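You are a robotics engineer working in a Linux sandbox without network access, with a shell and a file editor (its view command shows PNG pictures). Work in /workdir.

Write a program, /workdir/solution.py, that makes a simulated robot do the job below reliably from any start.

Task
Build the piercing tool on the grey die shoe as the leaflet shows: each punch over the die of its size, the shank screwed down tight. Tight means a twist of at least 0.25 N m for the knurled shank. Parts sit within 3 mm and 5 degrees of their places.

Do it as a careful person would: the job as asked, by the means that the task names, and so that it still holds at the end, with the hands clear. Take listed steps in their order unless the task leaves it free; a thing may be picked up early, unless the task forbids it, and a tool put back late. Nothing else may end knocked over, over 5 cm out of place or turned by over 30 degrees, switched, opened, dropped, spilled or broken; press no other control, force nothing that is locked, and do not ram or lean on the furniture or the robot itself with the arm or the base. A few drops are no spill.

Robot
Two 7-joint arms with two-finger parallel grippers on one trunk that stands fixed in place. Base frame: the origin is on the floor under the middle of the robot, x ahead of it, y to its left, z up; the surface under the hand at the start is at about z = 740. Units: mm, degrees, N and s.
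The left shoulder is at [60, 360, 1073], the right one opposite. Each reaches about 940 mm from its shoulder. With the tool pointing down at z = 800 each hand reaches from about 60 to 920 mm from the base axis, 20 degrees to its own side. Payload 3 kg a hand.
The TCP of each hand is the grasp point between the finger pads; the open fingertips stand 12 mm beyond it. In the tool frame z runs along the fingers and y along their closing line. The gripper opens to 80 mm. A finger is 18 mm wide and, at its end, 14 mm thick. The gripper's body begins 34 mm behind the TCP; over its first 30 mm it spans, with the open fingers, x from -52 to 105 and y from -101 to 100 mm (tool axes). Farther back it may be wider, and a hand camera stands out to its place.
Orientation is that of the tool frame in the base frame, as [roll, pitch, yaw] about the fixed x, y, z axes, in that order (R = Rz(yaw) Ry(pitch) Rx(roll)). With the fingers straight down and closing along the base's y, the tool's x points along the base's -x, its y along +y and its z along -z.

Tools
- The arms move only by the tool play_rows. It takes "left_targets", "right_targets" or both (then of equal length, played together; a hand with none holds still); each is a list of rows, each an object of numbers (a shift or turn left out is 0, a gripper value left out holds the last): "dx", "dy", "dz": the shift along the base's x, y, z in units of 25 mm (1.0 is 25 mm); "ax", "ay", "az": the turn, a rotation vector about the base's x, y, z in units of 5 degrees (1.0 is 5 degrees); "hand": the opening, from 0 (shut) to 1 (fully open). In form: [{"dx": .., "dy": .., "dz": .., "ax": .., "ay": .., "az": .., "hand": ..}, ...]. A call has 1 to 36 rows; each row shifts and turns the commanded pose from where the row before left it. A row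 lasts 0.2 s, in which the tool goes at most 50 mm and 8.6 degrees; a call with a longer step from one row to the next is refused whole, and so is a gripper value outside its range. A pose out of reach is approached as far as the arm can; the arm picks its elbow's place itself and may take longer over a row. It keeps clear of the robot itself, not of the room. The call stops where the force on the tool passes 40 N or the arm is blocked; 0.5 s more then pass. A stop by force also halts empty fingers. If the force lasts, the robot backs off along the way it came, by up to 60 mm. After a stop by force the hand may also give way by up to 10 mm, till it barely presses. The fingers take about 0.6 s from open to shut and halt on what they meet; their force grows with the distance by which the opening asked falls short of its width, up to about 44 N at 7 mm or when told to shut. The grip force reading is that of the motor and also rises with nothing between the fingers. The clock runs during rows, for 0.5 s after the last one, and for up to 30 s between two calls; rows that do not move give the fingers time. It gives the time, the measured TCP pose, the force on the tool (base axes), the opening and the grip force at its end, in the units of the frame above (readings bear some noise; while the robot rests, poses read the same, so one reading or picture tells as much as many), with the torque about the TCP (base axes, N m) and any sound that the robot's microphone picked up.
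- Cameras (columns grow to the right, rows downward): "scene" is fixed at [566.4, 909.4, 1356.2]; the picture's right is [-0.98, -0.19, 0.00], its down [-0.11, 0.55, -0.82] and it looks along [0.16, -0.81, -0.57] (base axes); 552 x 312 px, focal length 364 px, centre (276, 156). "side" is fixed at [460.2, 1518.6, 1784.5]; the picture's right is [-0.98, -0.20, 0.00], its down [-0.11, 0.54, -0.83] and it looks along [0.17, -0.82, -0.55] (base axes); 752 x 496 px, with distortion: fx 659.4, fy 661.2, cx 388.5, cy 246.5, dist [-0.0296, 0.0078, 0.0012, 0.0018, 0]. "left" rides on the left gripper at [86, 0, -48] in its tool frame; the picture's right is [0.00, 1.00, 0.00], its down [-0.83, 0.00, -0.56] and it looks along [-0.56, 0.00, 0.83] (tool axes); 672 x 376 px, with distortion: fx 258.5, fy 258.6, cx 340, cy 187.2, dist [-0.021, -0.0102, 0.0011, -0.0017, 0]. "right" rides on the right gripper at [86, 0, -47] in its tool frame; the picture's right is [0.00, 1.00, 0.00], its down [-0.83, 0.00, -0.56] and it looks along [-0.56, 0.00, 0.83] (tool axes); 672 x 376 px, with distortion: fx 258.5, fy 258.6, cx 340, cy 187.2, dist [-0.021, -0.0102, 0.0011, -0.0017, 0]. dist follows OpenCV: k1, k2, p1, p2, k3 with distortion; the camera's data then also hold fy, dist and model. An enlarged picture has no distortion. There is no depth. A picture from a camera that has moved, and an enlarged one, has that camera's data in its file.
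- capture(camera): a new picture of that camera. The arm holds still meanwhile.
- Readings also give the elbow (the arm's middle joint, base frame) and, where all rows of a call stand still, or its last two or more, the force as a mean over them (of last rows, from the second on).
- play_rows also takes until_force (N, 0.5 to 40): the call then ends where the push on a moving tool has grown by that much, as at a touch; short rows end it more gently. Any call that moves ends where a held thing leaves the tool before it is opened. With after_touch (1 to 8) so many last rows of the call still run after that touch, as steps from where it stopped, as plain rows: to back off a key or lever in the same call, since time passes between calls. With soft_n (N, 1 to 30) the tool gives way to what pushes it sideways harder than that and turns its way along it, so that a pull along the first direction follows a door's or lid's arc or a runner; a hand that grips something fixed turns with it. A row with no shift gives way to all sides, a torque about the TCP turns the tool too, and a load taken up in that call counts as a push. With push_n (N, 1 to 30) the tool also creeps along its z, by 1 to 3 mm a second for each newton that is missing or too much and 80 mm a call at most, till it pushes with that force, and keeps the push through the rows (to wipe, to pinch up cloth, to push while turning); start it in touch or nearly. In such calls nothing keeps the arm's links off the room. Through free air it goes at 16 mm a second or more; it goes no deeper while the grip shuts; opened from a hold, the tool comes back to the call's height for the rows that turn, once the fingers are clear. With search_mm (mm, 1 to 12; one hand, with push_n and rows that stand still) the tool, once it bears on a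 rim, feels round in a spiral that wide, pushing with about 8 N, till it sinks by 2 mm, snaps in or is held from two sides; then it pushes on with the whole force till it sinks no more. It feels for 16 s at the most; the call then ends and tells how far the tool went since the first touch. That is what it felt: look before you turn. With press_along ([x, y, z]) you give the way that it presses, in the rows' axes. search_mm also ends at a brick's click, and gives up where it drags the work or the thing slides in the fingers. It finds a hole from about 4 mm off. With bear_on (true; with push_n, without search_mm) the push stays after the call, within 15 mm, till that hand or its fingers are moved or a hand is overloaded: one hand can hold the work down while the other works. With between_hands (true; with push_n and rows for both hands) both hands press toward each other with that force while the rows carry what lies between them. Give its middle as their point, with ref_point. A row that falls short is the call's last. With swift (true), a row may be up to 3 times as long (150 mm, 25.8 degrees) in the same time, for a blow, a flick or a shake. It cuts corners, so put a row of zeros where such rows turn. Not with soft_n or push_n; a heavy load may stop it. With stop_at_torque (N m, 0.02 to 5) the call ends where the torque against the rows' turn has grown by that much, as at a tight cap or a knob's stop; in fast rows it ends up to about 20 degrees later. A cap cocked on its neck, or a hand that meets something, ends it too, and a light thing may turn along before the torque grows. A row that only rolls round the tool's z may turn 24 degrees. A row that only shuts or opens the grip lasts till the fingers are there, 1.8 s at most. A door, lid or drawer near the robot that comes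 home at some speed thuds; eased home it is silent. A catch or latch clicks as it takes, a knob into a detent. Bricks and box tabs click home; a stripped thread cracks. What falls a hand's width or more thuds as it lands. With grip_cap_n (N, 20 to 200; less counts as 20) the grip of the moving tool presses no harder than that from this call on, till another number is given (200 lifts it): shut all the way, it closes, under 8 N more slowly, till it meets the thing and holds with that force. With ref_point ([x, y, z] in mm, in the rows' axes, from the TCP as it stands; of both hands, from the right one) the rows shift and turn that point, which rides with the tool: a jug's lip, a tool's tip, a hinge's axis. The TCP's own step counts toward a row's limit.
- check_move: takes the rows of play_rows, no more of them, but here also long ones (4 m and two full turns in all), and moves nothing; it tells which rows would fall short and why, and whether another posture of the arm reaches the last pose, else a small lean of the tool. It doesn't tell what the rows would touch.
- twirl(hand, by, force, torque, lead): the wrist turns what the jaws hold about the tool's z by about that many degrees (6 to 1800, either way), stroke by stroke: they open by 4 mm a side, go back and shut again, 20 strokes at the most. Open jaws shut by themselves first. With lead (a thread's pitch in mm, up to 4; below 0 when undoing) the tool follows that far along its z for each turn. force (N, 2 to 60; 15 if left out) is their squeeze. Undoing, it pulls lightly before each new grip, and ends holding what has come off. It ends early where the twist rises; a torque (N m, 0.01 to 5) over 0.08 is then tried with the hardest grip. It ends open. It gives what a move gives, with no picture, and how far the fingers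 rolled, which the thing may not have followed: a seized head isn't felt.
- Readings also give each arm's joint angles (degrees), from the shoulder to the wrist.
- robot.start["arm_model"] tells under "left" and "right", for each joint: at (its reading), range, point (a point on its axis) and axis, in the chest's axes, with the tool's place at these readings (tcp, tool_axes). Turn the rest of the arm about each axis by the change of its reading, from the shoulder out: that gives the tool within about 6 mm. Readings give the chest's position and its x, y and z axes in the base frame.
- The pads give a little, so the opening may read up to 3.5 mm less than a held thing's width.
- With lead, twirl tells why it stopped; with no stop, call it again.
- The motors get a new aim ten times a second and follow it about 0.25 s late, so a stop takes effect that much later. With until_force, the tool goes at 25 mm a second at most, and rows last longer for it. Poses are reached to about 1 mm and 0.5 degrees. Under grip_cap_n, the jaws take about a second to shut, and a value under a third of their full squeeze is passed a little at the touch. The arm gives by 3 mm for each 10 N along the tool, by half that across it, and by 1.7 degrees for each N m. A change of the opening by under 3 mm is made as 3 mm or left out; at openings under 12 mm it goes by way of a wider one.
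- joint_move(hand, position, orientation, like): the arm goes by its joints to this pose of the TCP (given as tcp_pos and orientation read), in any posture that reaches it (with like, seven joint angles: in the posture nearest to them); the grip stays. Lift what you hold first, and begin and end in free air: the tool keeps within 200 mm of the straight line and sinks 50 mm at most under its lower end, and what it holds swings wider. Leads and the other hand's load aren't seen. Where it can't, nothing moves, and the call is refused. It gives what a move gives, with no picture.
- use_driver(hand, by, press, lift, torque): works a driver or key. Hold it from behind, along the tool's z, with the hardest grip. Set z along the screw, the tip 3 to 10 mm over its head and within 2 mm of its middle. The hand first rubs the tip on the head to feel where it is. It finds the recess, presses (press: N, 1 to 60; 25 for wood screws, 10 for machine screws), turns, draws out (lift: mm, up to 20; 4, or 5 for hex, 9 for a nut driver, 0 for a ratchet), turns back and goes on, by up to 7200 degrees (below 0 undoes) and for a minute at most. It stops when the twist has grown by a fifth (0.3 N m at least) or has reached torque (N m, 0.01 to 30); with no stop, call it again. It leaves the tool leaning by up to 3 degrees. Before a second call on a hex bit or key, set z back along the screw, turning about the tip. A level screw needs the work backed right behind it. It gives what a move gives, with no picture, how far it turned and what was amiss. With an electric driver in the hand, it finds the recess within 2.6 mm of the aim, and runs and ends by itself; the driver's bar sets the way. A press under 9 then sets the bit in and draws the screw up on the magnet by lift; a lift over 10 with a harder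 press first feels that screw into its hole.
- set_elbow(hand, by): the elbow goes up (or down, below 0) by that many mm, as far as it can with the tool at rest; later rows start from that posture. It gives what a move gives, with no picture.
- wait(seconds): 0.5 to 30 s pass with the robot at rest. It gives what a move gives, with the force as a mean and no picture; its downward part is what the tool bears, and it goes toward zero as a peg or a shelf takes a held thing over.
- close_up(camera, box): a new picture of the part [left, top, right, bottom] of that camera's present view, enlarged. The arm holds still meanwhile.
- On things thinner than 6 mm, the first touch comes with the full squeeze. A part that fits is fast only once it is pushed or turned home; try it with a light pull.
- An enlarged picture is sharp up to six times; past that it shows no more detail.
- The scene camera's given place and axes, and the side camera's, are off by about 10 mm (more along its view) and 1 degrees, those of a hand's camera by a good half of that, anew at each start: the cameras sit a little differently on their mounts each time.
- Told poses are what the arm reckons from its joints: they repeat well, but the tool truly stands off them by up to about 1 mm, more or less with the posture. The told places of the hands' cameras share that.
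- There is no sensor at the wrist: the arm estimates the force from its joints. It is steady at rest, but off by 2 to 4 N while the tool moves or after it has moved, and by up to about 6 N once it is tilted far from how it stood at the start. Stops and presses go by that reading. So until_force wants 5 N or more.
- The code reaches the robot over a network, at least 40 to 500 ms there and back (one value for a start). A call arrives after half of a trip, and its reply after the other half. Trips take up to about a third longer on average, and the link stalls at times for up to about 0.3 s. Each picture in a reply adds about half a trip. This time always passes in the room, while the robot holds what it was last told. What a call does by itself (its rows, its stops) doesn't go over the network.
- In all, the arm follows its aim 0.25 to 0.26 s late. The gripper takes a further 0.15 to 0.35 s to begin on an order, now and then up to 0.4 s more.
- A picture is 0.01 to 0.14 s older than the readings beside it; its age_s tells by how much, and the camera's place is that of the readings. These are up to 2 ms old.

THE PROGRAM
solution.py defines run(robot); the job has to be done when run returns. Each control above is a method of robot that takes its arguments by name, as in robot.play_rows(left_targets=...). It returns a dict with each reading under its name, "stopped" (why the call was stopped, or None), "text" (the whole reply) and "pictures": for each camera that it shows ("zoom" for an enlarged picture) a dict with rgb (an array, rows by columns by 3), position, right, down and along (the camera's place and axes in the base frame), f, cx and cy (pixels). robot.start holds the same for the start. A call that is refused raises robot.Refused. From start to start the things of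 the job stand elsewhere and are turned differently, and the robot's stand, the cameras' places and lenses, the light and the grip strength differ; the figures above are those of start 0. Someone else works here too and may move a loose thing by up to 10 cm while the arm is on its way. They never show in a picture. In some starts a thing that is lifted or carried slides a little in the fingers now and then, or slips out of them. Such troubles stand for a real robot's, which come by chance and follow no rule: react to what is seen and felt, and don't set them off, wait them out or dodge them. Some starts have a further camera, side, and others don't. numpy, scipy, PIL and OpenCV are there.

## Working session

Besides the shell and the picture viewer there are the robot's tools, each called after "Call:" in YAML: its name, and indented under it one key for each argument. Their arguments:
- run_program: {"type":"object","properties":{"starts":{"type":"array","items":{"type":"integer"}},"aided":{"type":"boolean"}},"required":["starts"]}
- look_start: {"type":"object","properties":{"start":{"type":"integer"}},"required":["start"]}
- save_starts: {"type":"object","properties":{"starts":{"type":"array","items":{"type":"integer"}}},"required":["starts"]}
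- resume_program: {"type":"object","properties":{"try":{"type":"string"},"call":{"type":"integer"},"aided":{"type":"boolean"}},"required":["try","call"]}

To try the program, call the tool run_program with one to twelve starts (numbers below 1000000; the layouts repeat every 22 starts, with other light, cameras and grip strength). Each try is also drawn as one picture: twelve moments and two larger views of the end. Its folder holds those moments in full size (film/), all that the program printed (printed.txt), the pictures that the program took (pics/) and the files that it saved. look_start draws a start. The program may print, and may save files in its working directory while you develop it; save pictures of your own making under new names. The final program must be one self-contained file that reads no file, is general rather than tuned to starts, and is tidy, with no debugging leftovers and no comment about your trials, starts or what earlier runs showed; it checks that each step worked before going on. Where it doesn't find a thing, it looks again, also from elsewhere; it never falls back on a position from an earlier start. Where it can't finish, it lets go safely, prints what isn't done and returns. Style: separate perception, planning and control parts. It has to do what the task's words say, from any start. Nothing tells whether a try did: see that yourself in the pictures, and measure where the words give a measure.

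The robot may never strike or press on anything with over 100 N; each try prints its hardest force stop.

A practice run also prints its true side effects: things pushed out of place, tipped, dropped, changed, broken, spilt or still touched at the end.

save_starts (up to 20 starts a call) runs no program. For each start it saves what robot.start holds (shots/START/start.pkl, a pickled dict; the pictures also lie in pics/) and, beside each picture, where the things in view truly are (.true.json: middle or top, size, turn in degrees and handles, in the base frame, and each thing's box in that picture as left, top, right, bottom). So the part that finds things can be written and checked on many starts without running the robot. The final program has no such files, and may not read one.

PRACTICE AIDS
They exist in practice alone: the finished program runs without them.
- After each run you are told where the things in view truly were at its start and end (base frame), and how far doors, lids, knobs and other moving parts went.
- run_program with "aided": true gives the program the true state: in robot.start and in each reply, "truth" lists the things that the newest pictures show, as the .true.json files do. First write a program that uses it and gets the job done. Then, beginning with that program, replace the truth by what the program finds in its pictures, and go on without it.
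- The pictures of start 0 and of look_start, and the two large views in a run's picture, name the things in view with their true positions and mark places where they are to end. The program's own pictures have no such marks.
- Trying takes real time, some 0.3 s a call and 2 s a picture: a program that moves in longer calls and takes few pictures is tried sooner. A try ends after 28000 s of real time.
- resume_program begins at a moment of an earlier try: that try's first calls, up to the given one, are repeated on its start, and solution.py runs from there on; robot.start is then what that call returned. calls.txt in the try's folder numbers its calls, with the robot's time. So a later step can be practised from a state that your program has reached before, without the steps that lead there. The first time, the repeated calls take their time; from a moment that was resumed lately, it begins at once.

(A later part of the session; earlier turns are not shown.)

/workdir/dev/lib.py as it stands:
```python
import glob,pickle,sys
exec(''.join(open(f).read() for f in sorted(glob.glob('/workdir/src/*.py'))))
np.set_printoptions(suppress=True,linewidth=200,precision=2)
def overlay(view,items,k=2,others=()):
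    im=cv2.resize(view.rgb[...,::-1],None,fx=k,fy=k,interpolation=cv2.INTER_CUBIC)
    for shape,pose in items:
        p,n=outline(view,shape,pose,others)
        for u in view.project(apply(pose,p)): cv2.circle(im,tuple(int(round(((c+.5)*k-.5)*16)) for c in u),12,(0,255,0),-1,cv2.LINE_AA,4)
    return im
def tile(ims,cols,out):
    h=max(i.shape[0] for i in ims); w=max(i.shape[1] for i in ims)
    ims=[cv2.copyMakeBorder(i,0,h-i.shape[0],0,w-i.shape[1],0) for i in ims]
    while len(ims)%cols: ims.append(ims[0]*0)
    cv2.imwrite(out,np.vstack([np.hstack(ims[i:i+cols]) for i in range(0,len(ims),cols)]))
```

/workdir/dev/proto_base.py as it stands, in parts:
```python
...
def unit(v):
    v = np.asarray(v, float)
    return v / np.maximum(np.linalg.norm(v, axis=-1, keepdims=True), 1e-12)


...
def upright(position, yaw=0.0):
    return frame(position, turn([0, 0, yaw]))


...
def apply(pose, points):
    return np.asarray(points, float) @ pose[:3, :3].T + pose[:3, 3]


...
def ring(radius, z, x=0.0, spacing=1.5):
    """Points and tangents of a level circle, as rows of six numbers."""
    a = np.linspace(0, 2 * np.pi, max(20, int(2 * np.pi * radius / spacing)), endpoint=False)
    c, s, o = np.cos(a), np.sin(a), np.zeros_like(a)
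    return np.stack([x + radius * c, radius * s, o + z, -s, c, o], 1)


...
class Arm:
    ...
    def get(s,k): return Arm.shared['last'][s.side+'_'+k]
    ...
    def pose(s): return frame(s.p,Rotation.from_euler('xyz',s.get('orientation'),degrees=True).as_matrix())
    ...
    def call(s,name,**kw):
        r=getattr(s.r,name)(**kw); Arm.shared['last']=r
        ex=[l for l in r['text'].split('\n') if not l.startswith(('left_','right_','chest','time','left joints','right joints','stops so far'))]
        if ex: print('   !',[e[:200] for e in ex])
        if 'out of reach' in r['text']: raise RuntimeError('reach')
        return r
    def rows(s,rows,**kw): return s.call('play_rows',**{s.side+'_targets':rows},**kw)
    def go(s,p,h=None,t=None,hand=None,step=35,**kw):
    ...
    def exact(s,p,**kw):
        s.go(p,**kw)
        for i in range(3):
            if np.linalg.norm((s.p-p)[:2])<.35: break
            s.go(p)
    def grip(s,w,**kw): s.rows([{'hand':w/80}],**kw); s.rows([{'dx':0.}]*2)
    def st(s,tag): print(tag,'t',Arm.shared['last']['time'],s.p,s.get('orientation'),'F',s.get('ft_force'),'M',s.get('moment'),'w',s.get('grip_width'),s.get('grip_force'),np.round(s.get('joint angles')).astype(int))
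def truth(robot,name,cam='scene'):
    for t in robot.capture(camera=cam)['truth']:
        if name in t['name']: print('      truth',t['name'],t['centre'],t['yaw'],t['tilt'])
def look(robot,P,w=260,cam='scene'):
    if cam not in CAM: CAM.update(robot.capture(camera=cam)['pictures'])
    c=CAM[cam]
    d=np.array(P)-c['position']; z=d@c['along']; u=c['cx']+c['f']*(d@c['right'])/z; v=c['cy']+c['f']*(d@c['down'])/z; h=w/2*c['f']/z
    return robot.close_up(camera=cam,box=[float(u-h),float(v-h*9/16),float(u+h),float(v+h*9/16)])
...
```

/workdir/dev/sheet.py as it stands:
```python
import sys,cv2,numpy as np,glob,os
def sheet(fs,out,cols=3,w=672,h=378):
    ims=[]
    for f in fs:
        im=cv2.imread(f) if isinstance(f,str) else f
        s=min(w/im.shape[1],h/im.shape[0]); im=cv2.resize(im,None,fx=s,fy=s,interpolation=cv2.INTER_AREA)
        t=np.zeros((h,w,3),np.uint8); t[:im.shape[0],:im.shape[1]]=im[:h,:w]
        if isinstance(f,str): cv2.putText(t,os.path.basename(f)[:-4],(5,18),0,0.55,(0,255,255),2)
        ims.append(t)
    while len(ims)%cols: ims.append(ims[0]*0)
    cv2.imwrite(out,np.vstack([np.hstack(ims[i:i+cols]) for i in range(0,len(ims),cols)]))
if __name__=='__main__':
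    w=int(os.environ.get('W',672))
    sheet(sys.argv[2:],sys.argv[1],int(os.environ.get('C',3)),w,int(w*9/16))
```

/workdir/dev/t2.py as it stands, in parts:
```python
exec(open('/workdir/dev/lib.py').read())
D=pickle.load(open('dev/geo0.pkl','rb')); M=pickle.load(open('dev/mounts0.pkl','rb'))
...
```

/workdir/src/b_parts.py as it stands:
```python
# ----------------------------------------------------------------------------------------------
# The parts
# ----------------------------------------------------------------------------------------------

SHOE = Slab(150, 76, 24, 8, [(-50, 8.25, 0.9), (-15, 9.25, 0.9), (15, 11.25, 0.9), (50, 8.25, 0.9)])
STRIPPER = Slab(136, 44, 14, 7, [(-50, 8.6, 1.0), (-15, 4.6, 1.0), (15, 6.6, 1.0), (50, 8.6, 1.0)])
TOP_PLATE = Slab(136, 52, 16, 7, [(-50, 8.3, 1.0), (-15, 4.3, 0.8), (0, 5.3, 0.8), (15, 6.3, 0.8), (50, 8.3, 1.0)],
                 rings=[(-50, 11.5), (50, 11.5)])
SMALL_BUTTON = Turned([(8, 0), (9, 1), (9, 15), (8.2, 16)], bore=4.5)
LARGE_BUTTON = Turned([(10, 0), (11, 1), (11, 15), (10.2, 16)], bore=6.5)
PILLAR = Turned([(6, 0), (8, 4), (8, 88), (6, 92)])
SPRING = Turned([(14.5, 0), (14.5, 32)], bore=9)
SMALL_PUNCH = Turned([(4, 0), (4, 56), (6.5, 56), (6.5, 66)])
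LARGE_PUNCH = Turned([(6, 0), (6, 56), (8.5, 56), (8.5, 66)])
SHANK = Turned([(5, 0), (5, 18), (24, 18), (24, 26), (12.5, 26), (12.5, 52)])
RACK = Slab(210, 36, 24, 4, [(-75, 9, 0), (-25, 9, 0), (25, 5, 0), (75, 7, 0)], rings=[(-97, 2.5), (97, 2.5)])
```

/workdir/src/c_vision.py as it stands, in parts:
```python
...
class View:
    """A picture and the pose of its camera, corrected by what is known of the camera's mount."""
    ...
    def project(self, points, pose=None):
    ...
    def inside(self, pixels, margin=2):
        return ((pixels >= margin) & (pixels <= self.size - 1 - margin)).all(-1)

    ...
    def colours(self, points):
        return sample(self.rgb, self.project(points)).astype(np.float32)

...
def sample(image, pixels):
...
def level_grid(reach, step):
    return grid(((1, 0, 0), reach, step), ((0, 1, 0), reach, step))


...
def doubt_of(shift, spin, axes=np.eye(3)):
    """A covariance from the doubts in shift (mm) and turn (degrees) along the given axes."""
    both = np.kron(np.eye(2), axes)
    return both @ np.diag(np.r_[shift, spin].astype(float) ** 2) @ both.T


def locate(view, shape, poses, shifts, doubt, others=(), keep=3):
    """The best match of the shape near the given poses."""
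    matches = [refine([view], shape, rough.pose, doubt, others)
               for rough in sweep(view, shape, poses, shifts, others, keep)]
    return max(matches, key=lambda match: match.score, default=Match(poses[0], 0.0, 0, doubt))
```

Call:
resume_program:
  try: "011_start0"
  call: 165
  aided: true

```text
start 0: the program ran to its end; ended at 508 s after 202 calls; force stops 0; side effects: none; picture: runs/012_start0/film.png
truly, at the start (base frame, mm): stripper plate middle [631.0, 409.0, 747.0], turned -70.0 degrees; top plate middle [730.0, 269.0, 748.0], turned -89.0 degrees; guide pillar middle [820.0, -60.0, 790.0], turned -90.0 degrees; small die button middle [712.0, 110.0, 748.0], turned -68.0 degrees; blue die spring middle [838.0, 308.0, 756.0], turned -67.0 degrees; small punch middle [820.0, -160.0, 777.0], turned -90.0 degrees; guide pillar middle [820.0, -110.0, 790.0], turned -90.0 degrees; large die button middle [723.0, -19.0, 748.0], turned -93.0 degrees; blue die spring middle [853.0, 361.0, 756.0], turned -76.0 degrees; large punch middle [820.0, -210.0, 777.0], turned -90.0 degrees; knurled shank middle [700.0, -180.0, 772.0], turned -90.0 degrees
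truly, at the end (base frame, mm): stripper plate middle [790.0, 129.0, 773.0], turned -90.0 degrees; top plate middle [790.0, 130.0, 820.0], turned -90.0 degrees; guide pillar middle [790.0, 180.0, 792.0], turned -74.0 degrees; blue die spring middle [790.0, 80.0, 796.0], turned -68.0 degrees; small punch middle [790.0, 145.0, 804.0], turned -64.0 degrees; guide pillar middle [790.0, 80.0, 792.0], turned -76.0 degrees; large die button middle [790.0, 115.0, 758.0], turned -73.0 degrees; blue die spring middle [790.0, 179.0, 796.0], turned -75.0 degrees; large punch middle [790.0, 115.0, 804.0], turned -67.0 degrees; knurled shank middle [790.0, 130.0, 853.0], turned -67.0 degrees; leaflet middle [1082.0, 238.0, 873.0], turned -103.0 degrees
] M [0.1, 0.12, -0.23] w 28.1 0.0 [  19   69   21   61  -39   17 -160]
      truth large punch [790.0, 114.0, 804.0] -67.0 1
small punch
 gripped t 436.6 [ 819.7 -160.2  808.6] [-179.6, -41.8, 14.6] F [-0.7, 2.2, -1.2] M [-0.06, 0.04, -0.2] w 11.8 44.1 [  11   56   -3   87  -47   -8 -136]
 lifted t 439.7 [ 820.  -160.7  924.8] [-179.7, -42.4, 15.0] F [-0.2, 0.0, -0.9] M [0.22, 0.06, -0.1] w 11.8 44.4 [   2   42   10   95  -44    1 -145]
 hover t 447.0 [790.1 145.1 897.1] [-180.0, -41.9, 35.3] F [-2.0, 0.4, 7.4] M [-0.07, 0.14, -0.21] w 11.8 44.0 [  20   67   23   58  -40   18 -160]
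  push5{} t 449.1 [790.1 145.2 897.1] [179.9, -41.9, 35.3] F [-1.0, 1.0, 4.7] M [-0.01, 0.07, -0.23] w 11.8 44.0 [  20   67   22   58  -40   18 -160]
   ! ['the right tool went since the first touch: [0.9, -2.3, -54.0]', 'stopped in row 4 (right hand): it sank and bears again, or is held from two sides; the commanded pose is now the measured one']
  push8{'search_mm': 3} t 464.2 [791.2 143.1 843.3] [-179.3, -41.8, 34.8] F [-0.3, 1.7, 1.2] M [0.07, 0.02, -0.15] w 11.8 44.5 [  21   74   22   53  -40   16 -160]
  push1{} t 466.1 [791.2 143.1 843.3] [-179.4, -41.9, 34.8] F [-0.3, 1.1, 2.1] M [0.02, 0.0, -0.16] w 11.8 44.3 [  21   74   22   53  -40   16 -160]
 open t 468.7 [790.9 143.6 843.2] [-179.4, -41.9, 34.9] F [-0.6, 2.7, 2.1] M [0.03, 0.19, -0.08] w 23.6 0.0 [  21   74   22   53  -40   16 -160]
      truth small punch [791.0, 144.0, 804.0] -62.0 1
shank
 gripped t 488.5 [ 700.6 -180.3  790.2] [-179.9, -23.6, -40.1] F [-0.6, 0.1, -0.2] M [-0.03, -0.08, -0.03] w 24.8 44.0 [-123  -72  152   59   41   33 -198]
 lifted t 491.6 [ 699.3 -179.9  899.6] [-179.9, -24.1, -40.0] F [0.8, -0.3, -1.8] M [-0.04, -0.12, -0.16] w 24.8 44.3 [-119  -60  148   67   39   39 -198]
  push5{} t 498.4 [790.6 130.1 871. ] [-179.8, -23.5, -17.0] F [0.4, -0.6, 3.3] M [-0.3, -0.12, -0.03] w 24.8 44.2 [-133  -51  146   89   48   29 -208]
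  push8{} t 501.1 [790.6 130.2 871. ] [-179.8, -23.5, -17.0] F [-0.7, -0.3, 5.3] M [-0.26, -0.05, -0.03] w 24.8 44.4 [-133  -51  145   89   48   29 -208]
  push1{} t 502.9 [789.8 130.2 870.9] [-179.8, -23.5, -16.9] F [0.3, 0.4, -2.6] M [-0.15, 0.02, 0.0] w 24.8 43.8 [-133  -51  145   90   48   29 -208]
      truth knurled shank [790.0, 130.0, 853.0] -67.0 0
      truth small punch [790.0, 145.0, 804.0] -64.0 1
      truth large punch [790.0, 115.0, 804.0] -67.0 0
      truth knurled shank [790.0, 130.0, 853.0] -67.0 0
      truth knurled shank [790.0, 130.0, 853.0] -67.0 0
```

```bash
cd /workdir && cut -c1-150 runs/012_start0/printed.txt | grep -v -E "lifted|push1" | head -52; tail -3 runs/012_start0/calls.txt; cd runs/012_start0/pics; ls | grep png | tr '\n' ' '
```

```text
stripper
  at [695.0, 443.0, 747.0] -71.0
  at [695.0, 443.0, 747.0] -71.0
 gripped t 245.0 [690.3 455.7 758. ] [179.9, 0.0, 108.9] F [-0.9, 1.7, -1.0] M [-0.3, -0.29, -0.19] w 43.6 44.0 [-145  -59  132  101   58   48 -113]
 hover t 252.9 [789.7 143.1 858. ] [-179.8, -0.3, 89.6] F [-1.6, 0.6, -6.3] M [-0.05, -0.32, -0.25] w 43.6 43.5 [-135  -65  132   65   46   68  -92]
  push5{} t 255.2 [790.1 143.  844. ] [-179.8, -0.3, 89.7] F [-1.4, 0.8, -5.3] M [-0.09, -0.18, -0.09] w 43.6 44.1 [-136  -66  132   65   47   67  -92
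  push5{} t 263.1 [790.1 143.3 784.2] [179.9, -0.3, 90.1] F [-0.4, 1.5, 0.0] M [-0.19, -0.17, -0.03] w 43.6 43.7 [-137  -72  134   63   49   63  -92]
 open t 267.8 [789.9 143.3 784.4] [179.3, -0.5, 90.1] F [-0.9, 1.5, 0.2] M [-0.21, -0.28, -0.05] w 57.6 0.0 [-136  -72  134   64   49   62  -92]
      truth stripper plate [790.0, 129.0, 773.0] -90.0 0
spring 1
 gripped t 283.5 [838.5 307.9 768.2] [179.7, 0.0, 179.9] F [-1.3, 1.7, 0.0] M [-0.11, -0.47, -0.23] w 27.9 44.0 [-151  -82  124   50   61   70  -14]
 hover t 293.3 [790.4  79.1 869.9] [180.0, 0.1, 179.9] F [-0.2, 1.0, -0.8] M [-0.19, -0.38, 0.02] w 27.9 44.3 [-132  -73  121   54   57   76    3]
  push5{} t 295.4 [789.7  79.7 856.5] [180.0, 0.1, 180.0] F [-0.4, 1.0, 0.0] M [-0.37, -0.39, -0.05] w 27.9 44.4 [-132  -74  122   55   58   75    2]
  push5{} t 302.1 [790.   79.5 816.8] [178.9, -1.6, 179.5] F [-0.3, 0.6, 0.4] M [-0.31, -0.28, 0.05] w 27.9 44.3 [-135  -79  123   48   58   76    4]
 open t 309.2 [790.   79.  807.4] [178.6, -1.9, 180.0] F [-0.5, 0.8, -0.5] M [-0.31, -0.14, 0.07] w 41.9 0.2 [-135  -80  123   47   58   76    5]
      truth blue die spring [789.0, 80.0, 796.0] -68.0 0
      truth blue die spring [853.0, 361.0, 756.0] -76.0 0
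spring 2
 gripped t 325.9 [852.8 360.6 767.2] [-180.0, 0.0, -179.9] F [-1.6, 0.3, -0.2] M [-0.27, -0.34, 0.03] w 28.1 43.8 [-160  -87  122   40   62   73  -14]
 hover t 335.5 [790.3 180.4 868.8] [-179.8, 0.1, -179.8] F [-0.5, -0.1, -0.2] M [-0.19, -0.06, -0.02] w 27.9 43.6 [-131  -70  118   69   60   73  -10]
  push5{} t 337.6 [790.3 180.2 856.4] [-179.9, 0.1, -179.8] F [-0.5, -1.0, 0.1] M [-0.04, -0.12, -0.09] w 27.9 43.4 [-131  -70  119   69   60   72  -1
  push5{} t 344.3 [791.  180.5 807.7] [-178.3, 1.3, -178.2] F [-0.5, 0.9, 4.5] M [-0.1, -0.15, -0.03] w 27.9 43.3 [-132  -74  122   69   64   67  -10]
 open t 348.6 [790.  180.4 807.9] [-178.2, 1.3, -178.2] F [0.4, 0.7, -0.1] M [-0.17, -0.22, -0.01] w 41.9 0.2 [-131  -74  122   70   64   67  -10]
      truth blue die spring [789.0, 80.0, 796.0] -68.0 0
      truth blue die spring [790.0, 180.0, 796.0] -75.0 0
top
 gripped t 362.7 [729.4 269.3 756.2] [180.0, 0.0, 91.2] F [-1.2, -0.1, 0.6] M [-0.11, -0.26, -0.12] w 51.8 43.6 [-132  -64  132   91   58   53 -111]
 hover t 369.5 [790.2 130.2 857.4] [179.9, -0.2, 90.0] F [-0.7, -0.2, -3.2] M [0.0, -0.32, -0.02] w 51.8 44.2 [-133  -68  128   64   51   70  -92]
  push5{} t 371.6 [790.  130.6 843.6] [179.9, 0.2, 90.4] F [-1.3, -0.6, -3.0] M [-0.18, -0.39, 0.21] w 51.8 44.0 [-134  -69  128   64   52   69  -92]
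  push5{} t 374.9 [790.5 130.2 828.3] [-179.6, 0.1, 90.3] F [1.1, 0.6, 3.2] M [-0.29, -0.36, 0.06] w 51.8 45.0 [-134  -71  129   62   52   69  -92]
 open t 379.3 [790.1 130.6 829.4] [-179.3, -0.7, 89.8] F [-0.6, 0.2, 0.5] M [-0.05, -0.28, -0.06] w 65.7 0.0 [-134  -71  128   62   52   70  -92]
      truth top plate [790.0, 130.0, 820.0] -90.0 0
large punch
 gripped t 398.7 [ 819.8 -210.4  808.3] [179.5, -37.9, 11.2] F [-0.4, 1.4, -0.4] M [-0.2, 0.34, -0.05] w 16.1 43.7 [   5   54    1   91  -43   -3 -142
 hover t 409.5 [790.  115.  895.9] [-179.7, -38.3, 32.9] F [0.2, 1.4, -0.9] M [-0.24, 0.12, -0.02] w 16.1 44.4 [  18   63   22   64  -38   20 -159]
  push5{} t 411.6 [789.1 114.5 883.6] [-179.3, -38.5, 32.6] F [0.3, 0.3, 0.8] M [0.02, 0.02, -0.1] w 16.1 44.0 [  18   64   22   64  -38   19 -159]
  push5{} t 417.1 [789.6 114.4 843.1] [-179.6, -39.0, 33.8] F [-0.4, 1.5, 3.4] M [-0.06, -0.12, -0.19] w 16.1 44.4 [  19   69   21   61  -39   16 -160
 open t 421.4 [788.8 113.9 843.3] [-179.5, -38.0, 33.5] F [0.2, 1.7, -0.4] M [0.1, 0.12, -0.23] w 28.1 0.0 [  19   69   21   61  -39   17 -160]
      truth large punch [790.0, 114.0, 804.0] -67.0 1
small punch
 gripped t 436.6 [ 819.7 -160.2  808.6] [-179.6, -41.8, 14.6] F [-0.7, 2.2, -1.2] M [-0.06, 0.04, -0.2] w 11.8 44.1 [  11   56   -3   87  -47   -8 -13
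 hover t 447.0 [790.1 145.1 897.1] [-180.0, -41.9, 35.3] F [-2.0, 0.4, 7.4] M [-0.07, 0.14, -0.21] w 11.8 44.0 [  20   67   23   58  -40   18 -160]
  push5{} t 449.1 [790.1 145.2 897.1] [179.9, -41.9, 35.3] F [-1.0, 1.0, 4.7] M [-0.01, 0.07, -0.23] w 11.8 44.0 [  20   67   22   58  -40   18 -160]
   ! ['the right tool went since the first touch: [0.9, -2.3, -54.0]', 'stopped in row 4 (right hand): it sank and bears again, or is held from two si
  push8{'search_mm': 3} t 464.2 [791.2 143.1 843.3] [-179.3, -41.8, 34.8] F [-0.3, 1.7, 1.2] M [0.07, 0.02, -0.15] w 11.8 44.5 [  21   74   22   53  -
 open t 468.7 [790.9 143.6 843.2] [-179.4, -41.9, 34.9] F [-0.6, 2.7, 2.1] M [0.03, 0.19, -0.08] w 23.6 0.0 [  21   74   22   53  -40   16 -160]
      truth small punch [791.0, 144.0, 804.0] -62.0 1
shank
 gripped t 488.5 [ 700.6 -180.3  790.2] [-179.9, -23.6, -40.1] F [-0.6, 0.1, -0.2] M [-0.03, -0.08, -0.03] w 24.8 44.0 [-123  -72  152   59   41   33 
  push5{} t 498.4 [790.6 130.1 871. ] [-179.8, -23.5, -17.0] F [0.4, -0.6, 3.3] M [-0.3, -0.12, -0.03] w 24.8 44.2 [-133  -51  146   89   48   29 -208
  push8{} t 501.1 [790.6 130.2 871. ] [-179.8, -23.5, -17.0] F [-0.7, -0.3, 5.3] M [-0.26, -0.05, -0.03] w 24.8 44.4 [-133  -51  145   89   48   29 -2
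      truth knurled shank [790.0, 130.0, 853.0] -67.0 0
365 507.3 s play_rows
366 507.5 s capture
367 507.7 s close_up
198_left.png 200_scene.png 202_scene.png 218_left.png 222_left.png 227_scene.png 228_zoom.png 232_scene.png 247_left.png 254_left.png 260_zoom.png 264_scene.png 279_left.png 286_left.png 291_zoom.png 295_scene.png 307_left.png 312_left.png 316_zoom.png 320_scene.png 337_right.png 344_right.png 348_zoom.png 352_scene.png 365_right.png 373_right.png 377_zoom.png 382_scene.png 395_left.png 398_left.png 403_zoom.png 404_scene.png 405_scene.png 408_scene.png 410_scene.png 411_zoom.png 
```

```bash
cd /workdir && P=runs/012_start0/pics && W=600 C=2 python3 dev/sheet.py v/a.png $P/337_right.png $P/344_right.png $P/365_right.png $P/373_right.png $P/398_left.png $P/411_zoom.png
python3 - <<'E'
s=open('dev/proto_base.py').read()
s+='''
def run(robot):
    r=robot.play_rows(left_targets=[{'dx':0.}]); robot.start.update({k:v for k,v in r.items() if k!='pictures'})
    L=Arm(robot,'left')
    L.go([790,130,930],L.h,0,hand=45); L.st('a'); L.go([790,130,930],-60,0); L.st('b'); robot.capture(camera='left')
    L.exact(np.array([790,130,890.])); L.exact(np.array([790,130,872.])); robot.capture(camera='left'); L.st('c')
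    for i in range(5):
        r=L.call('twirl',hand='left',by=720,force=20,torque=0.35,lead=1.5); L.st('twirl'); truth(robot,'shank'); print(r['stopped'], [k for k in r if k not in robot.start])
        if i==0: print(r['text'])
        if r['stopped']: break
    look(robot,[790,130,840])
'''
open('solution.py','w').write(s)
E
```

```text
(no output)
```

Call:
resume_program:
  try: "012_start0"
  call: 367
  aided: true

```text
start 0: the program ran to its end; ended at 657 s after 21 calls; force stops 0; side effects: none; picture: runs/013_start0/film.png
truly, at the start (base frame, mm): stripper plate middle [631.0, 409.0, 747.0], turned -70.0 degrees; top plate middle [730.0, 269.0, 748.0], turned -89.0 degrees; guide pillar middle [820.0, -60.0, 790.0], turned -90.0 degrees; small die button middle [712.0, 110.0, 748.0], turned -68.0 degrees; blue die spring middle [838.0, 308.0, 756.0], turned -67.0 degrees; small punch middle [820.0, -160.0, 777.0], turned -90.0 degrees; guide pillar middle [820.0, -110.0, 790.0], turned -90.0 degrees; large die button middle [723.0, -19.0, 748.0], turned -93.0 degrees; blue die spring middle [853.0, 361.0, 756.0], turned -76.0 degrees; large punch middle [820.0, -210.0, 777.0], turned -90.0 degrees; knurled shank middle [700.0, -180.0, 772.0], turned -90.0 degrees
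truly, at the end (base frame, mm): stripper plate middle [790.0, 130.0, 773.0], turned -90.0 degrees; top plate middle [790.0, 130.0, 820.0], turned -91.0 degrees; guide pillar middle [790.0, 180.0, 792.0], turned -75.0 degrees; blue die spring middle [789.0, 80.0, 796.0], turned -68.0 degrees; small punch middle [790.0, 145.0, 804.0], turned -52.0 degrees; guide pillar middle [790.0, 80.0, 792.0], turned -76.0 degrees; blue die spring middle [791.0, 180.0, 796.0], turned -76.0 degrees; large punch middle [789.0, 115.0, 804.0], turned -73.0 degrees; knurled shank middle [790.0, 130.0, 847.0], turned -84.0 degrees; leaflet middle [1082.0, 238.0, 873.0], turned -103.0 degrees
a t 507.9 [789.3 130.1 930.3] [179.8, -0.2, -17.1] F [-0.3, 0.8, -0.2] M [-0.13, -0.14, 0.01] w 44.5 0.0 [-139  -56  140   64   35   71 -194]
b t 512.4 [789.7 130.6 929.7] [-179.9, 0.2, 120.3] F [-0.6, -0.5, -1.4] M [-0.12, -0.39, 0.01] w 44.5 0.1 [-132  -64  123   62   51   77  -62]
c t 519.8 [790.5 130.4 872.3] [179.8, 0.0, 119.6] F [-0.8, -0.4, 0.3] M [0.01, -0.17, 0.01] w 44.5 0.1 [-132  -68  124   63   53   72  -63]
   ! ['fingers rolled: 720.0', 'strokes: 6']
twirl t 573.5 [790.4 130.1 869.1] [179.6, -0.4, 119.4] F [-0.8, -0.1, -0.5] M [-0.09, -0.32, -0.01] w 38.5 0.1 [-129  -74  115   62   62   76  -65]
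      truth knurled shank [790.0, 130.0, 850.0] -69.0 0
None ['fingers rolled', 'strokes']
time: 573.5
left_tcp_pos: [790.4, 130.1, 869.1]
left_orientation: [179.6, -0.4, 119.4]
left_ft_force: [-0.8, -0.1, -0.5]
left_mean force: [-0.8, -0.06, -0.41]
left_moment: [-0.09, -0.32, -0.01]
left_grip_width: 38.5
left_grip_force: 0.1
left_joint angles: [-129.1, -73.5, 115.3, 62.4, 62.5, 76.4, -65.0]
left_elbow: [314.9, 163.9, 1129.0]
right_tcp_pos: [501.5, -397.1, 1001.0]
right_orientation: [179.0, -43.3, 35.1]
right_ft_force: [1.5, 2.3, 0.3]
right_mean force: [1.51, 2.25, 0.39]
right_moment: [-0.2, 0.33, -0.1]
right_grip_width: 23.8
right_grip_force: 0.2
right_joint angles: [-99.2, 9.0, 70.2, 141.1, -113.8, -32.9, -122.0]
right_elbow: [124.0, -447.8, 1381.1]
chest position: [-0.1, 0.1, 1072.9]
chest axes: [[1.0, 0.0, 0.0], [0.0, 1.0, 0.0], [0.0, 0.0, 1.0]]
fingers rolled: 720.0
strokes: 6
   ! ['fingers rolled: 720.0', 'strokes: 6']
twirl t 627.5 [790.5 130.2 866.6] [179.6, -0.4, 119.7] F [0.0, 0.2, 0.2] M [-0.16, -0.23, -0.05] w 38.4 0.0 [-129  -74  114   62   64   77  -65]
      truth knurled shank [790.0, 130.0, 847.0] -70.0 0
None ['fingers rolled', 'strokes']
   ! ['fingers rolled: 140.0', 'strokes: 4', 'stopped: the twist at the wrist rose to the torque asked for']
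twirl t 655.9 [790.8 129.3 866.3] [179.8, 0.2, 151.4] F [-0.3, 0.2, 1.0] M [-0.19, -0.05, 0.12] w 38.2 0.1 [-128  -76  112   62   66   78  -34]
      truth knurled shank [790.0, 130.0, 847.0] -84.0 0
the twist at the wrist rose to the torque asked for ['fingers rolled', 'strokes']
```

View /workdir/v/a.png

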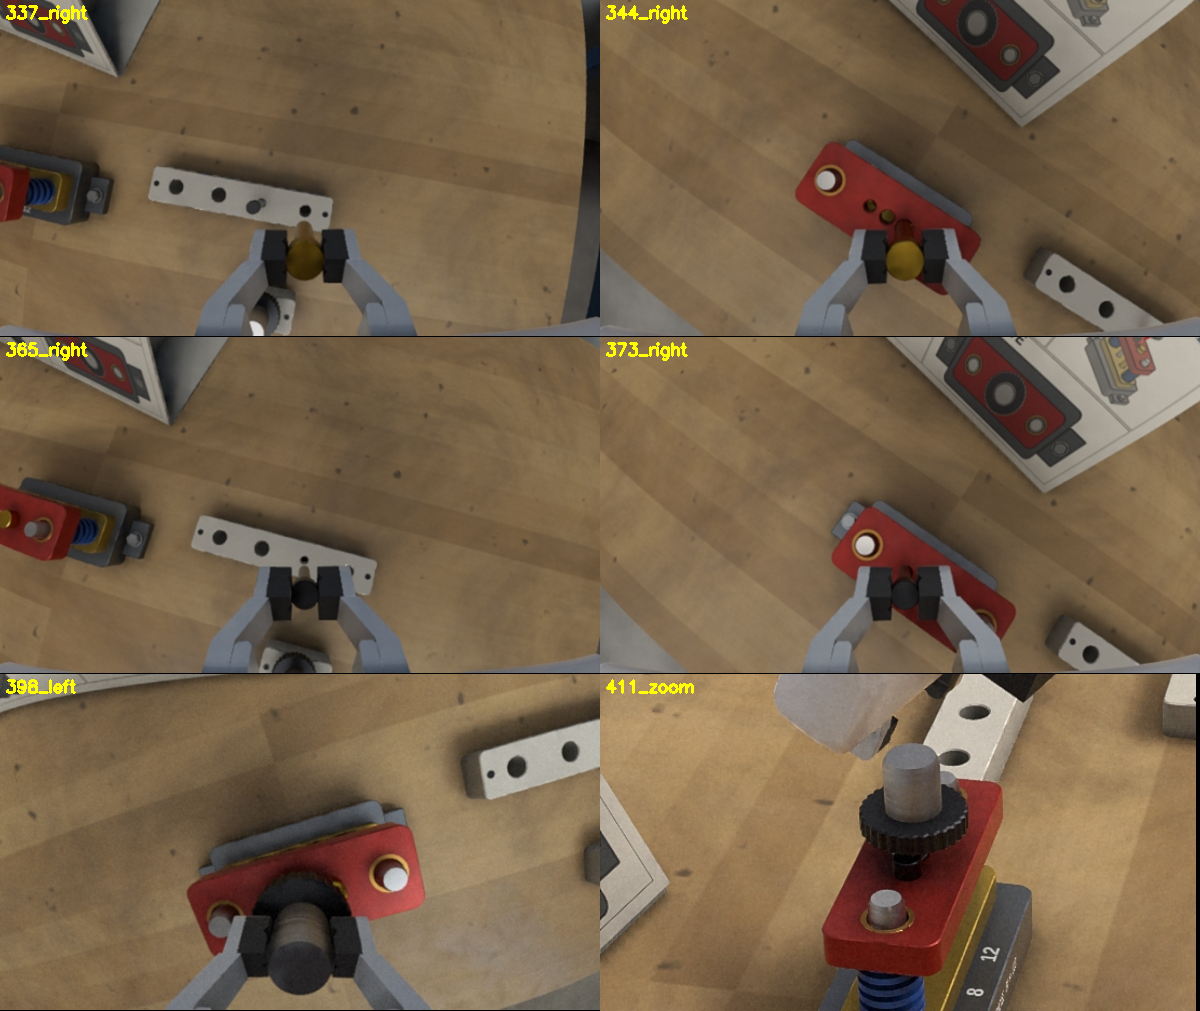

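```bash
cd /workdir
tail -2 runs/013_start0/calls.txt
python3 - <<'E'
s=open('dev/proto_base.py').read()
s+='''
def yaw(robot):
    return [(t['name'][:5],t['yaw'],t['centre'][2]) for t in robot.capture(camera='left')['truth'] if t['name'] in('knurled shank','top plate')]
def run(robot):
    r=robot.play_rows(left_targets=[{'dx':0.}]); robot.start.update({k:v for k,v in r.items() if k!='pictures'})
    L=Arm(robot,'left')
    print(yaw(robot))
    L.rows([{'az':1.5}]*3); L.grip(0); L.st('g'); print(yaw(robot))
    for i in range(10):
        L.rows([{'az':-.6},{'dx':0.},{'dx':0.}]); print(L.get('orientation')[2],L.get('moment'),yaw(robot))
    L.grip(40); L.st('o'); print(yaw(robot))
'''
open('solution.py','w').write(s)
E
```

```text
387 656.2 s capture
388 656.5 s close_up
```

Call:
resume_program:
  try: "013_start0"
  call: 388
  aided: true

```text
start 0: the program ran to its end; ended at 679 s after 29 calls; force stops 0; side effects: none; picture: runs/014_start0/film.png
truly, at the start (base frame, mm): stripper plate middle [631.0, 409.0, 747.0], turned -70.0 degrees; top plate middle [730.0, 269.0, 748.0], turned -89.0 degrees; guide pillar middle [820.0, -60.0, 790.0], turned -90.0 degrees; small die button middle [712.0, 110.0, 748.0], turned -68.0 degrees; blue die spring middle [838.0, 308.0, 756.0], turned -67.0 degrees; small punch middle [820.0, -160.0, 777.0], turned -90.0 degrees; guide pillar middle [820.0, -110.0, 790.0], turned -90.0 degrees; large die button middle [723.0, -19.0, 748.0], turned -93.0 degrees; blue die spring middle [853.0, 361.0, 756.0], turned -76.0 degrees; large punch middle [820.0, -210.0, 777.0], turned -90.0 degrees; knurled shank middle [700.0, -180.0, 772.0], turned -90.0 degrees
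truly, at the end (base frame, mm): stripper plate middle [790.0, 130.0, 773.0], turned -90.0 degrees; top plate middle [790.0, 130.0, 820.0], turned -92.0 degrees; guide pillar middle [791.0, 180.0, 792.0], turned -76.0 degrees; small punch middle [791.0, 145.0, 804.0], turned -53.0 degrees; guide pillar middle [789.0, 80.0, 792.0], turned -76.0 degrees; blue die spring middle [791.0, 180.0, 796.0], turned -76.0 degrees; knurled shank middle [790.0, 130.0, 847.0], turned -91.0 degrees; leaflet middle [1082.0, 238.0, 873.0], turned -103.0 degrees
[('top p', -91.0, 820.0), ('knurl', -84.0, 847.0)]
g t 661.3 [790.7 129.4 866.4] [179.9, 0.1, 174.1] F [-0.8, 1.1, 0.3] M [-0.14, -0.2, 0.16] w 24.3 44.3 [-128  -76  111   62   68   78  -11]
[('top p', -91.0, 820.0), ('knurl', -84.0, 847.0)]
171.5 [-0.15, -0.22, 0.47] [('top p', -93.0, 820.0), ('knurl', -87.0, 847.0)]
168.8 [-0.17, -0.33, 0.58] [('top p', -93.0, 820.0), ('knurl', -88.0, 847.0)]
166.0 [-0.1, -0.33, 0.68] [('top p', -93.0, 820.0), ('knurl', -90.0, 847.0)]
163.1 [-0.17, -0.29, 0.61] [('top p', -93.0, 820.0), ('knurl', -91.0, 847.0)]
160.0 [-0.22, -0.42, 0.57] [('top p', -93.0, 820.0), ('knurl', -91.0, 847.0)]
156.7 [-0.14, -0.39, 0.37] [('top p', -93.0, 820.0), ('knurl', -91.0, 847.0)]
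153.7 [-0.19, -0.35, 0.4] [('top p', -93.0, 820.0), ('knurl', -91.0, 847.0)]
150.4 [-0.2, -0.36, 0.38] [('top p', -93.0, 820.0), ('knurl', -92.0, 847.0)]
147.3 [-0.17, -0.26, 0.14] [('top p', -93.0, 820.0), ('knurl', -91.0, 847.0)]
144.7 [-0.17, -0.17, 0.38] [('top p', -93.0, 820.0), ('knurl', -92.0, 847.0)]
o t 679.1 [790.5 129.6 866.3] [179.7, 0.5, 144.2] F [-0.4, 0.6, 0.4] M [-0.16, -0.24, -0.01] w 40.4 0.1 [-128  -75  113   63   66   77  -41]
[('top p', -92.0, 820.0), ('knurl', -91.0, 847.0)]
```

```bash
cd /workdir
sed -i 's/SHOE = Slab(150, 76, 24, 8/SHOE = Slab(150, 76, 26, 8/; s/(4, 56), (6.5, 56)/(4, 57), (6.5, 57)/; s/(6, 56), (8.5, 56)/(6, 57), (8.5, 57)/' src/b_parts.py
cat > dev/col.py <<'E'
exec(open('/workdir/dev/lib.py').read())
import json
ims=[]
for n in range(20):
    s=pickle.load(open(f'shots/{n}/start.pkl','rb'))
    v=View(s['pictures']['left'])
    xs=np.arange(540,1000,1.5); ys=np.arange(560,-320,-1.5)
    P=np.stack(np.broadcast_arrays(xs[::-1,None],ys[None],755.),-1)
    im=sample(v.rgb,v.project(P))*v.inside(v.project(P))[...,None]
    cv2.putText(im,str(n),(5,25),0,.8,(255,255,255),2)
    ims.append(cv2.resize(im[...,::-1],None,fx=.6,fy=.6,interpolation=cv2.INTER_AREA))
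    print(n,s['left_tcp_pos'],s['right_tcp_pos'],np.median(im[im.sum(-1)>0],0))
tile(ims,4,'v/a.png')
E
python3 dev/col.py
```

```text
0 [555.9, 358.4, 1005.3] [576.0, -115.0, 1045.9] [123. 102.  72.]
1 [466.4, 290.4, 998.0] [631.7, -239.8, 996.9] [179. 138.  90.]
2 [509.4, 303.0, 1073.3] [553.8, -178.3, 1057.3] [166. 143. 103.]
3 [534.7, 299.5, 1086.1] [408.8, -593.5, 986.6] [134. 108.  74.]
4 [439.9, 328.8, 990.3] [589.7, -147.9, 1042.3] [154. 124.  90.]
5 [510.9, 338.2, 1003.9] [579.6, -169.3, 1018.6] [154. 128.  86.]
6 [543.5, 418.2, 1075.2] [640.4, -212.9, 1074.8] [153. 130.  93.]
7 [460.3, 250.9, 1079.0] [401.8, -604.3, 1006.1] [157. 127.  87.]
8 [505.1, 382.0, 1042.0] [618.9, -154.3, 1065.8] [177. 137.  92.]
9 [458.3, 327.1, 1054.9] [625.5, -140.0, 1080.3] [163. 135.  95.]
10 [517.6, 352.0, 992.7] [582.1, -104.3, 1023.4] [147. 106.  67.]
11 [470.1, 355.2, 998.4] [522.0, -160.2, 1056.2] [164. 134.  99.]
12 [533.4, 217.8, 1024.3] [461.0, -724.5, 984.4] [158. 130.  92.]
13 [592.4, 298.8, 1038.4] [603.1, -128.6, 1023.1] [146. 129.  94.]
14 [539.3, 271.6, 1087.9] [573.6, -192.3, 989.1] [151. 122.  85.]
15 [565.7, 357.8, 1022.8] [645.9, -191.0, 1076.0] [128. 100.  69.]
16 [503.5, 270.4, 994.9] [568.4, -175.8, 1083.4] [146. 115.  78.]
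17 [591.1, 349.5, 1000.1] [646.3, -136.7, 1061.7] [113.  87.  57.]
18 [493.0, 356.4, 1049.0] [406.1, -597.8, 991.1] [160. 131.  90.]
19 [536.8, 330.5, 1054.5] [638.2, -183.7, 1036.1] [176. 147. 103.]
```

View /workdir/v/a.png

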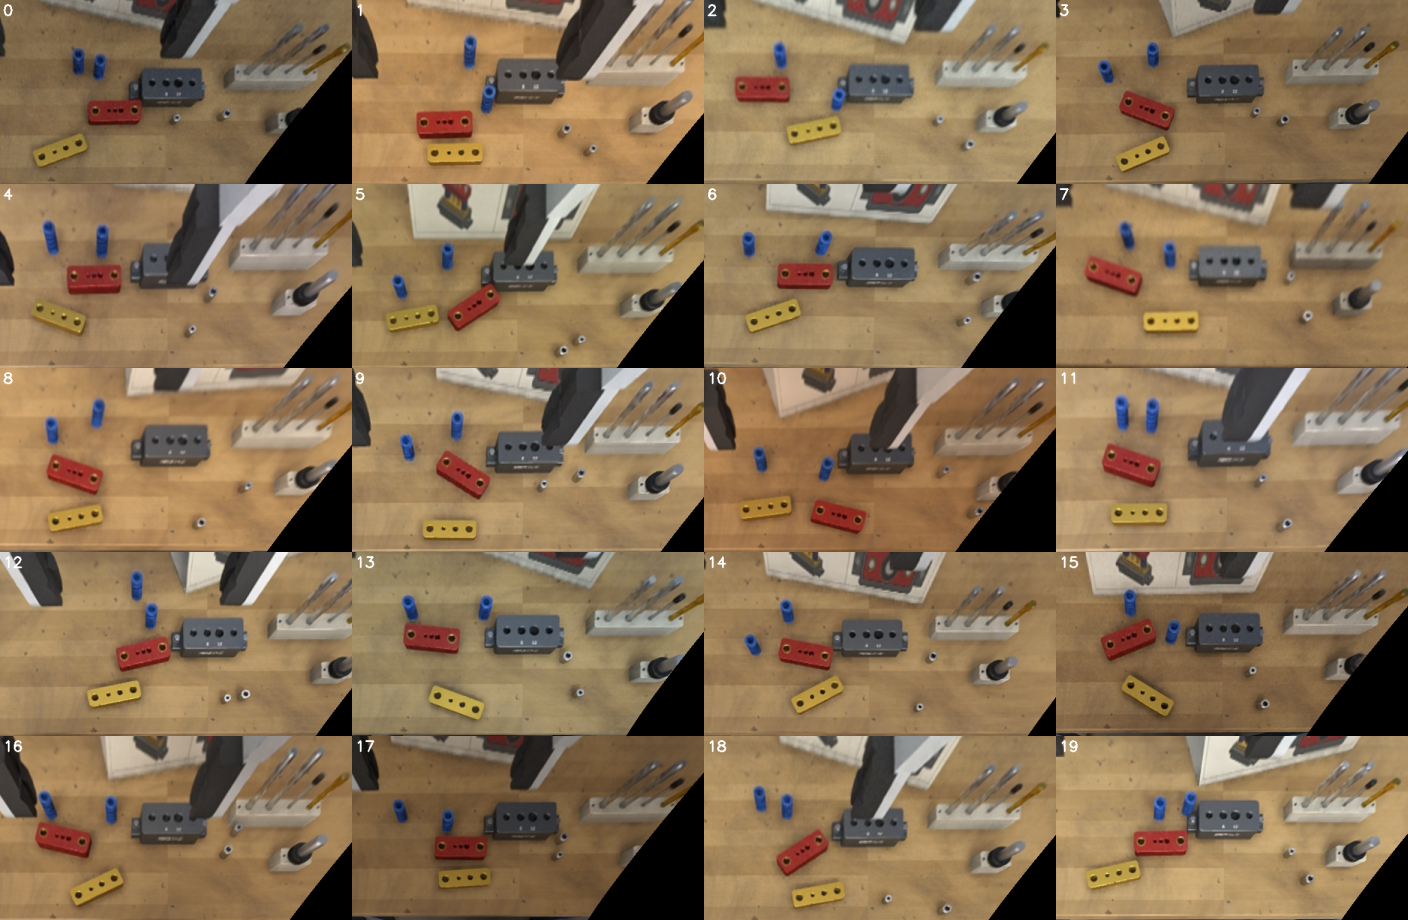

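```bash
cd /workdir && cat > dev/col2.py <<'E'
exec(open('/workdir/dev/lib.py').read())
import json,collections
S={'stripper plate':STRIPPER,'top plate':TOP_PLATE,'small die button':SMALL_BUTTON,'large die button':LARGE_BUTTON,'blue die spring':SPRING,'knurled shank':SHANK,'shoe':SHOE,'rack':RACK}
out=collections.defaultdict(list)
def feat(c):
    l=np.log(c+6.); return np.stack([l[...,0]-l[...,1],l[...,2]-l[...,1],l[...,1]],-1)
for n in range(20):
  s=pickle.load(open(f'shots/{n}/start.pkl','rb'))
  for cam in('left','right'):
    v=View(s['pictures'][cam]); T=json.load(open(f'shots/{n}/pics/000_{cam}.true.json'))['things']
    dy=-100*(n==12)
    T+=[dict(name='shoe',centre=[790,130+dy,753],yaw=-90,foot_top_z=[740]),dict(name='rack',centre=[820,-135+dy,753],yaw=-90,foot_top_z=[740])]
    P=level_grid(300,4)*[.5,1.3,1]+[720,130,740]; u=v.project(P); ok=v.inside(u)
    if ok.mean()<.3: continue
    wood=np.median(feat(v.colours(P[ok])),0); w=feat(v.colours(P[ok]))-wood
    out['wood'].append(np.r_[np.percentile(w,20,axis=0),np.percentile(w,80,axis=0)]); out['woodabs'].append(wood)
    for t in T:
        sh=S.get(t['name'])
        if sh is None: continue
        p=np.r_[t['centre'][:2],t['foot_top_z'][0]]
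        if not v.inside(v.project(p),40) or v.project(p)[1]>255: continue
        m=locate(v,sh,[upright(p,t['yaw'])],level_grid(14,1),doubt_of([5,5,1],[.3,.3,2]))
        if sh is SHANK: pts=ring(19,26)[:,:3]; pts=pts[(apply(m.pose,pts)-m.pose[:3,3])@unit(v.eye-p)>18]
        elif sh.round: pts=ring((sh.radius+sh.bore)/2-.3,sh.height)[:,:3]
        else: pts=np.array([[x,y*(sh.width/2-6),sh.height] for x in np.arange(-60,60,5) for y in(-1,1)])
        out[t['name']].append(np.r_[np.median(feat(v.colours(apply(m.pose,pts))),0)-wood,m.score])
        if sh is SHANK: out['spigot'].append(np.median(feat(v.colours(apply(m.pose,ring(6,52)[:,:3]))),0)-wood)
for k,a in out.items(): print(f'{k:18}',len(a),*np.percentile(a,[0,10,50,90,100],axis=0).T)
E
python3 dev/col2.py
```

```text
wood               39 [-0.13 -0.11 -0.05 -0.02 -0.02] [-0.04 -0.03 -0.02 -0.02 -0.02] [-0.26 -0.23 -0.19 -0.15 -0.12] [0.01 0.01 0.02 0.02 0.02] [0.04 0.12 0.2  0.23 0.24] [0.07 0.08 0.09 0.11 0.12]
woodabs            39 [0.12 0.16 0.19 0.24 0.31] [-0.43 -0.39 -0.34 -0.31 -0.3 ] [4.53 4.7  4.87 4.98 5.08]
stripper plate     22 [-0.04 -0.03 -0.01 -0.    0.  ] [-0.47 -0.45 -0.43 -0.4  -0.38] [-0.02  0.06  0.16  0.25  0.35] [0.52 0.58 0.7  0.77 0.79]
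top plate          26 [0.72 0.74 0.82 0.85 0.85] [0.23 0.23 0.24 0.28 0.31] [-0.94 -0.92 -0.88 -0.79 -0.69] [0.42 0.5  0.58 0.62 0.64]
small die button   35 [-0.2  -0.19 -0.17 -0.16 -0.14] [0.28 0.3  0.32 0.35 0.36] [0.03 0.1  0.28 0.47 0.5 ] [0.47 0.5  0.63 0.7  0.75]
large die button   35 [-0.19 -0.18 -0.17 -0.15 -0.15] [0.28 0.3  0.32 0.33 0.34] [0.06 0.11 0.24 0.44 0.5 ] [0.46 0.5  0.58 0.65 0.72]
shoe               30 [-0.26 -0.24 -0.22 -0.2  -0.19] [0.34 0.37 0.39 0.41 0.45] [-0.46 -0.42 -0.35 -0.27 -0.15] [0.46 0.57 0.65 0.72 0.74]
rack               28 [-0.17 -0.17 -0.16 -0.15 -0.14] [0.25 0.25 0.26 0.26 0.27] [0.14 0.22 0.27 0.3  0.35] [0.31 0.36 0.42 0.47 0.5 ]
blue die spring    41 [-0.59 -0.56 -0.48 -0.34 -0.25] [0.63 0.71 0.81 0.85 0.87] [-0.41 -0.35 -0.27 -0.22 -0.17] [0.37 0.44 0.57 0.68 0.74]
knurled shank      26 [-0.23 -0.21 -0.19 -0.17 -0.15] [0.33 0.35 0.37 0.39 0.41] [-1.25 -1.2  -1.12 -0.93 -0.8 ] [0.35 0.49 0.59 0.71 0.76]
spigot             26 [-0.23 -0.22 -0.2  -0.18 -0.17] [0.33 0.34 0.36 0.4  0.41] [-0.08 -0.04  0.14  0.31  0.42]
```

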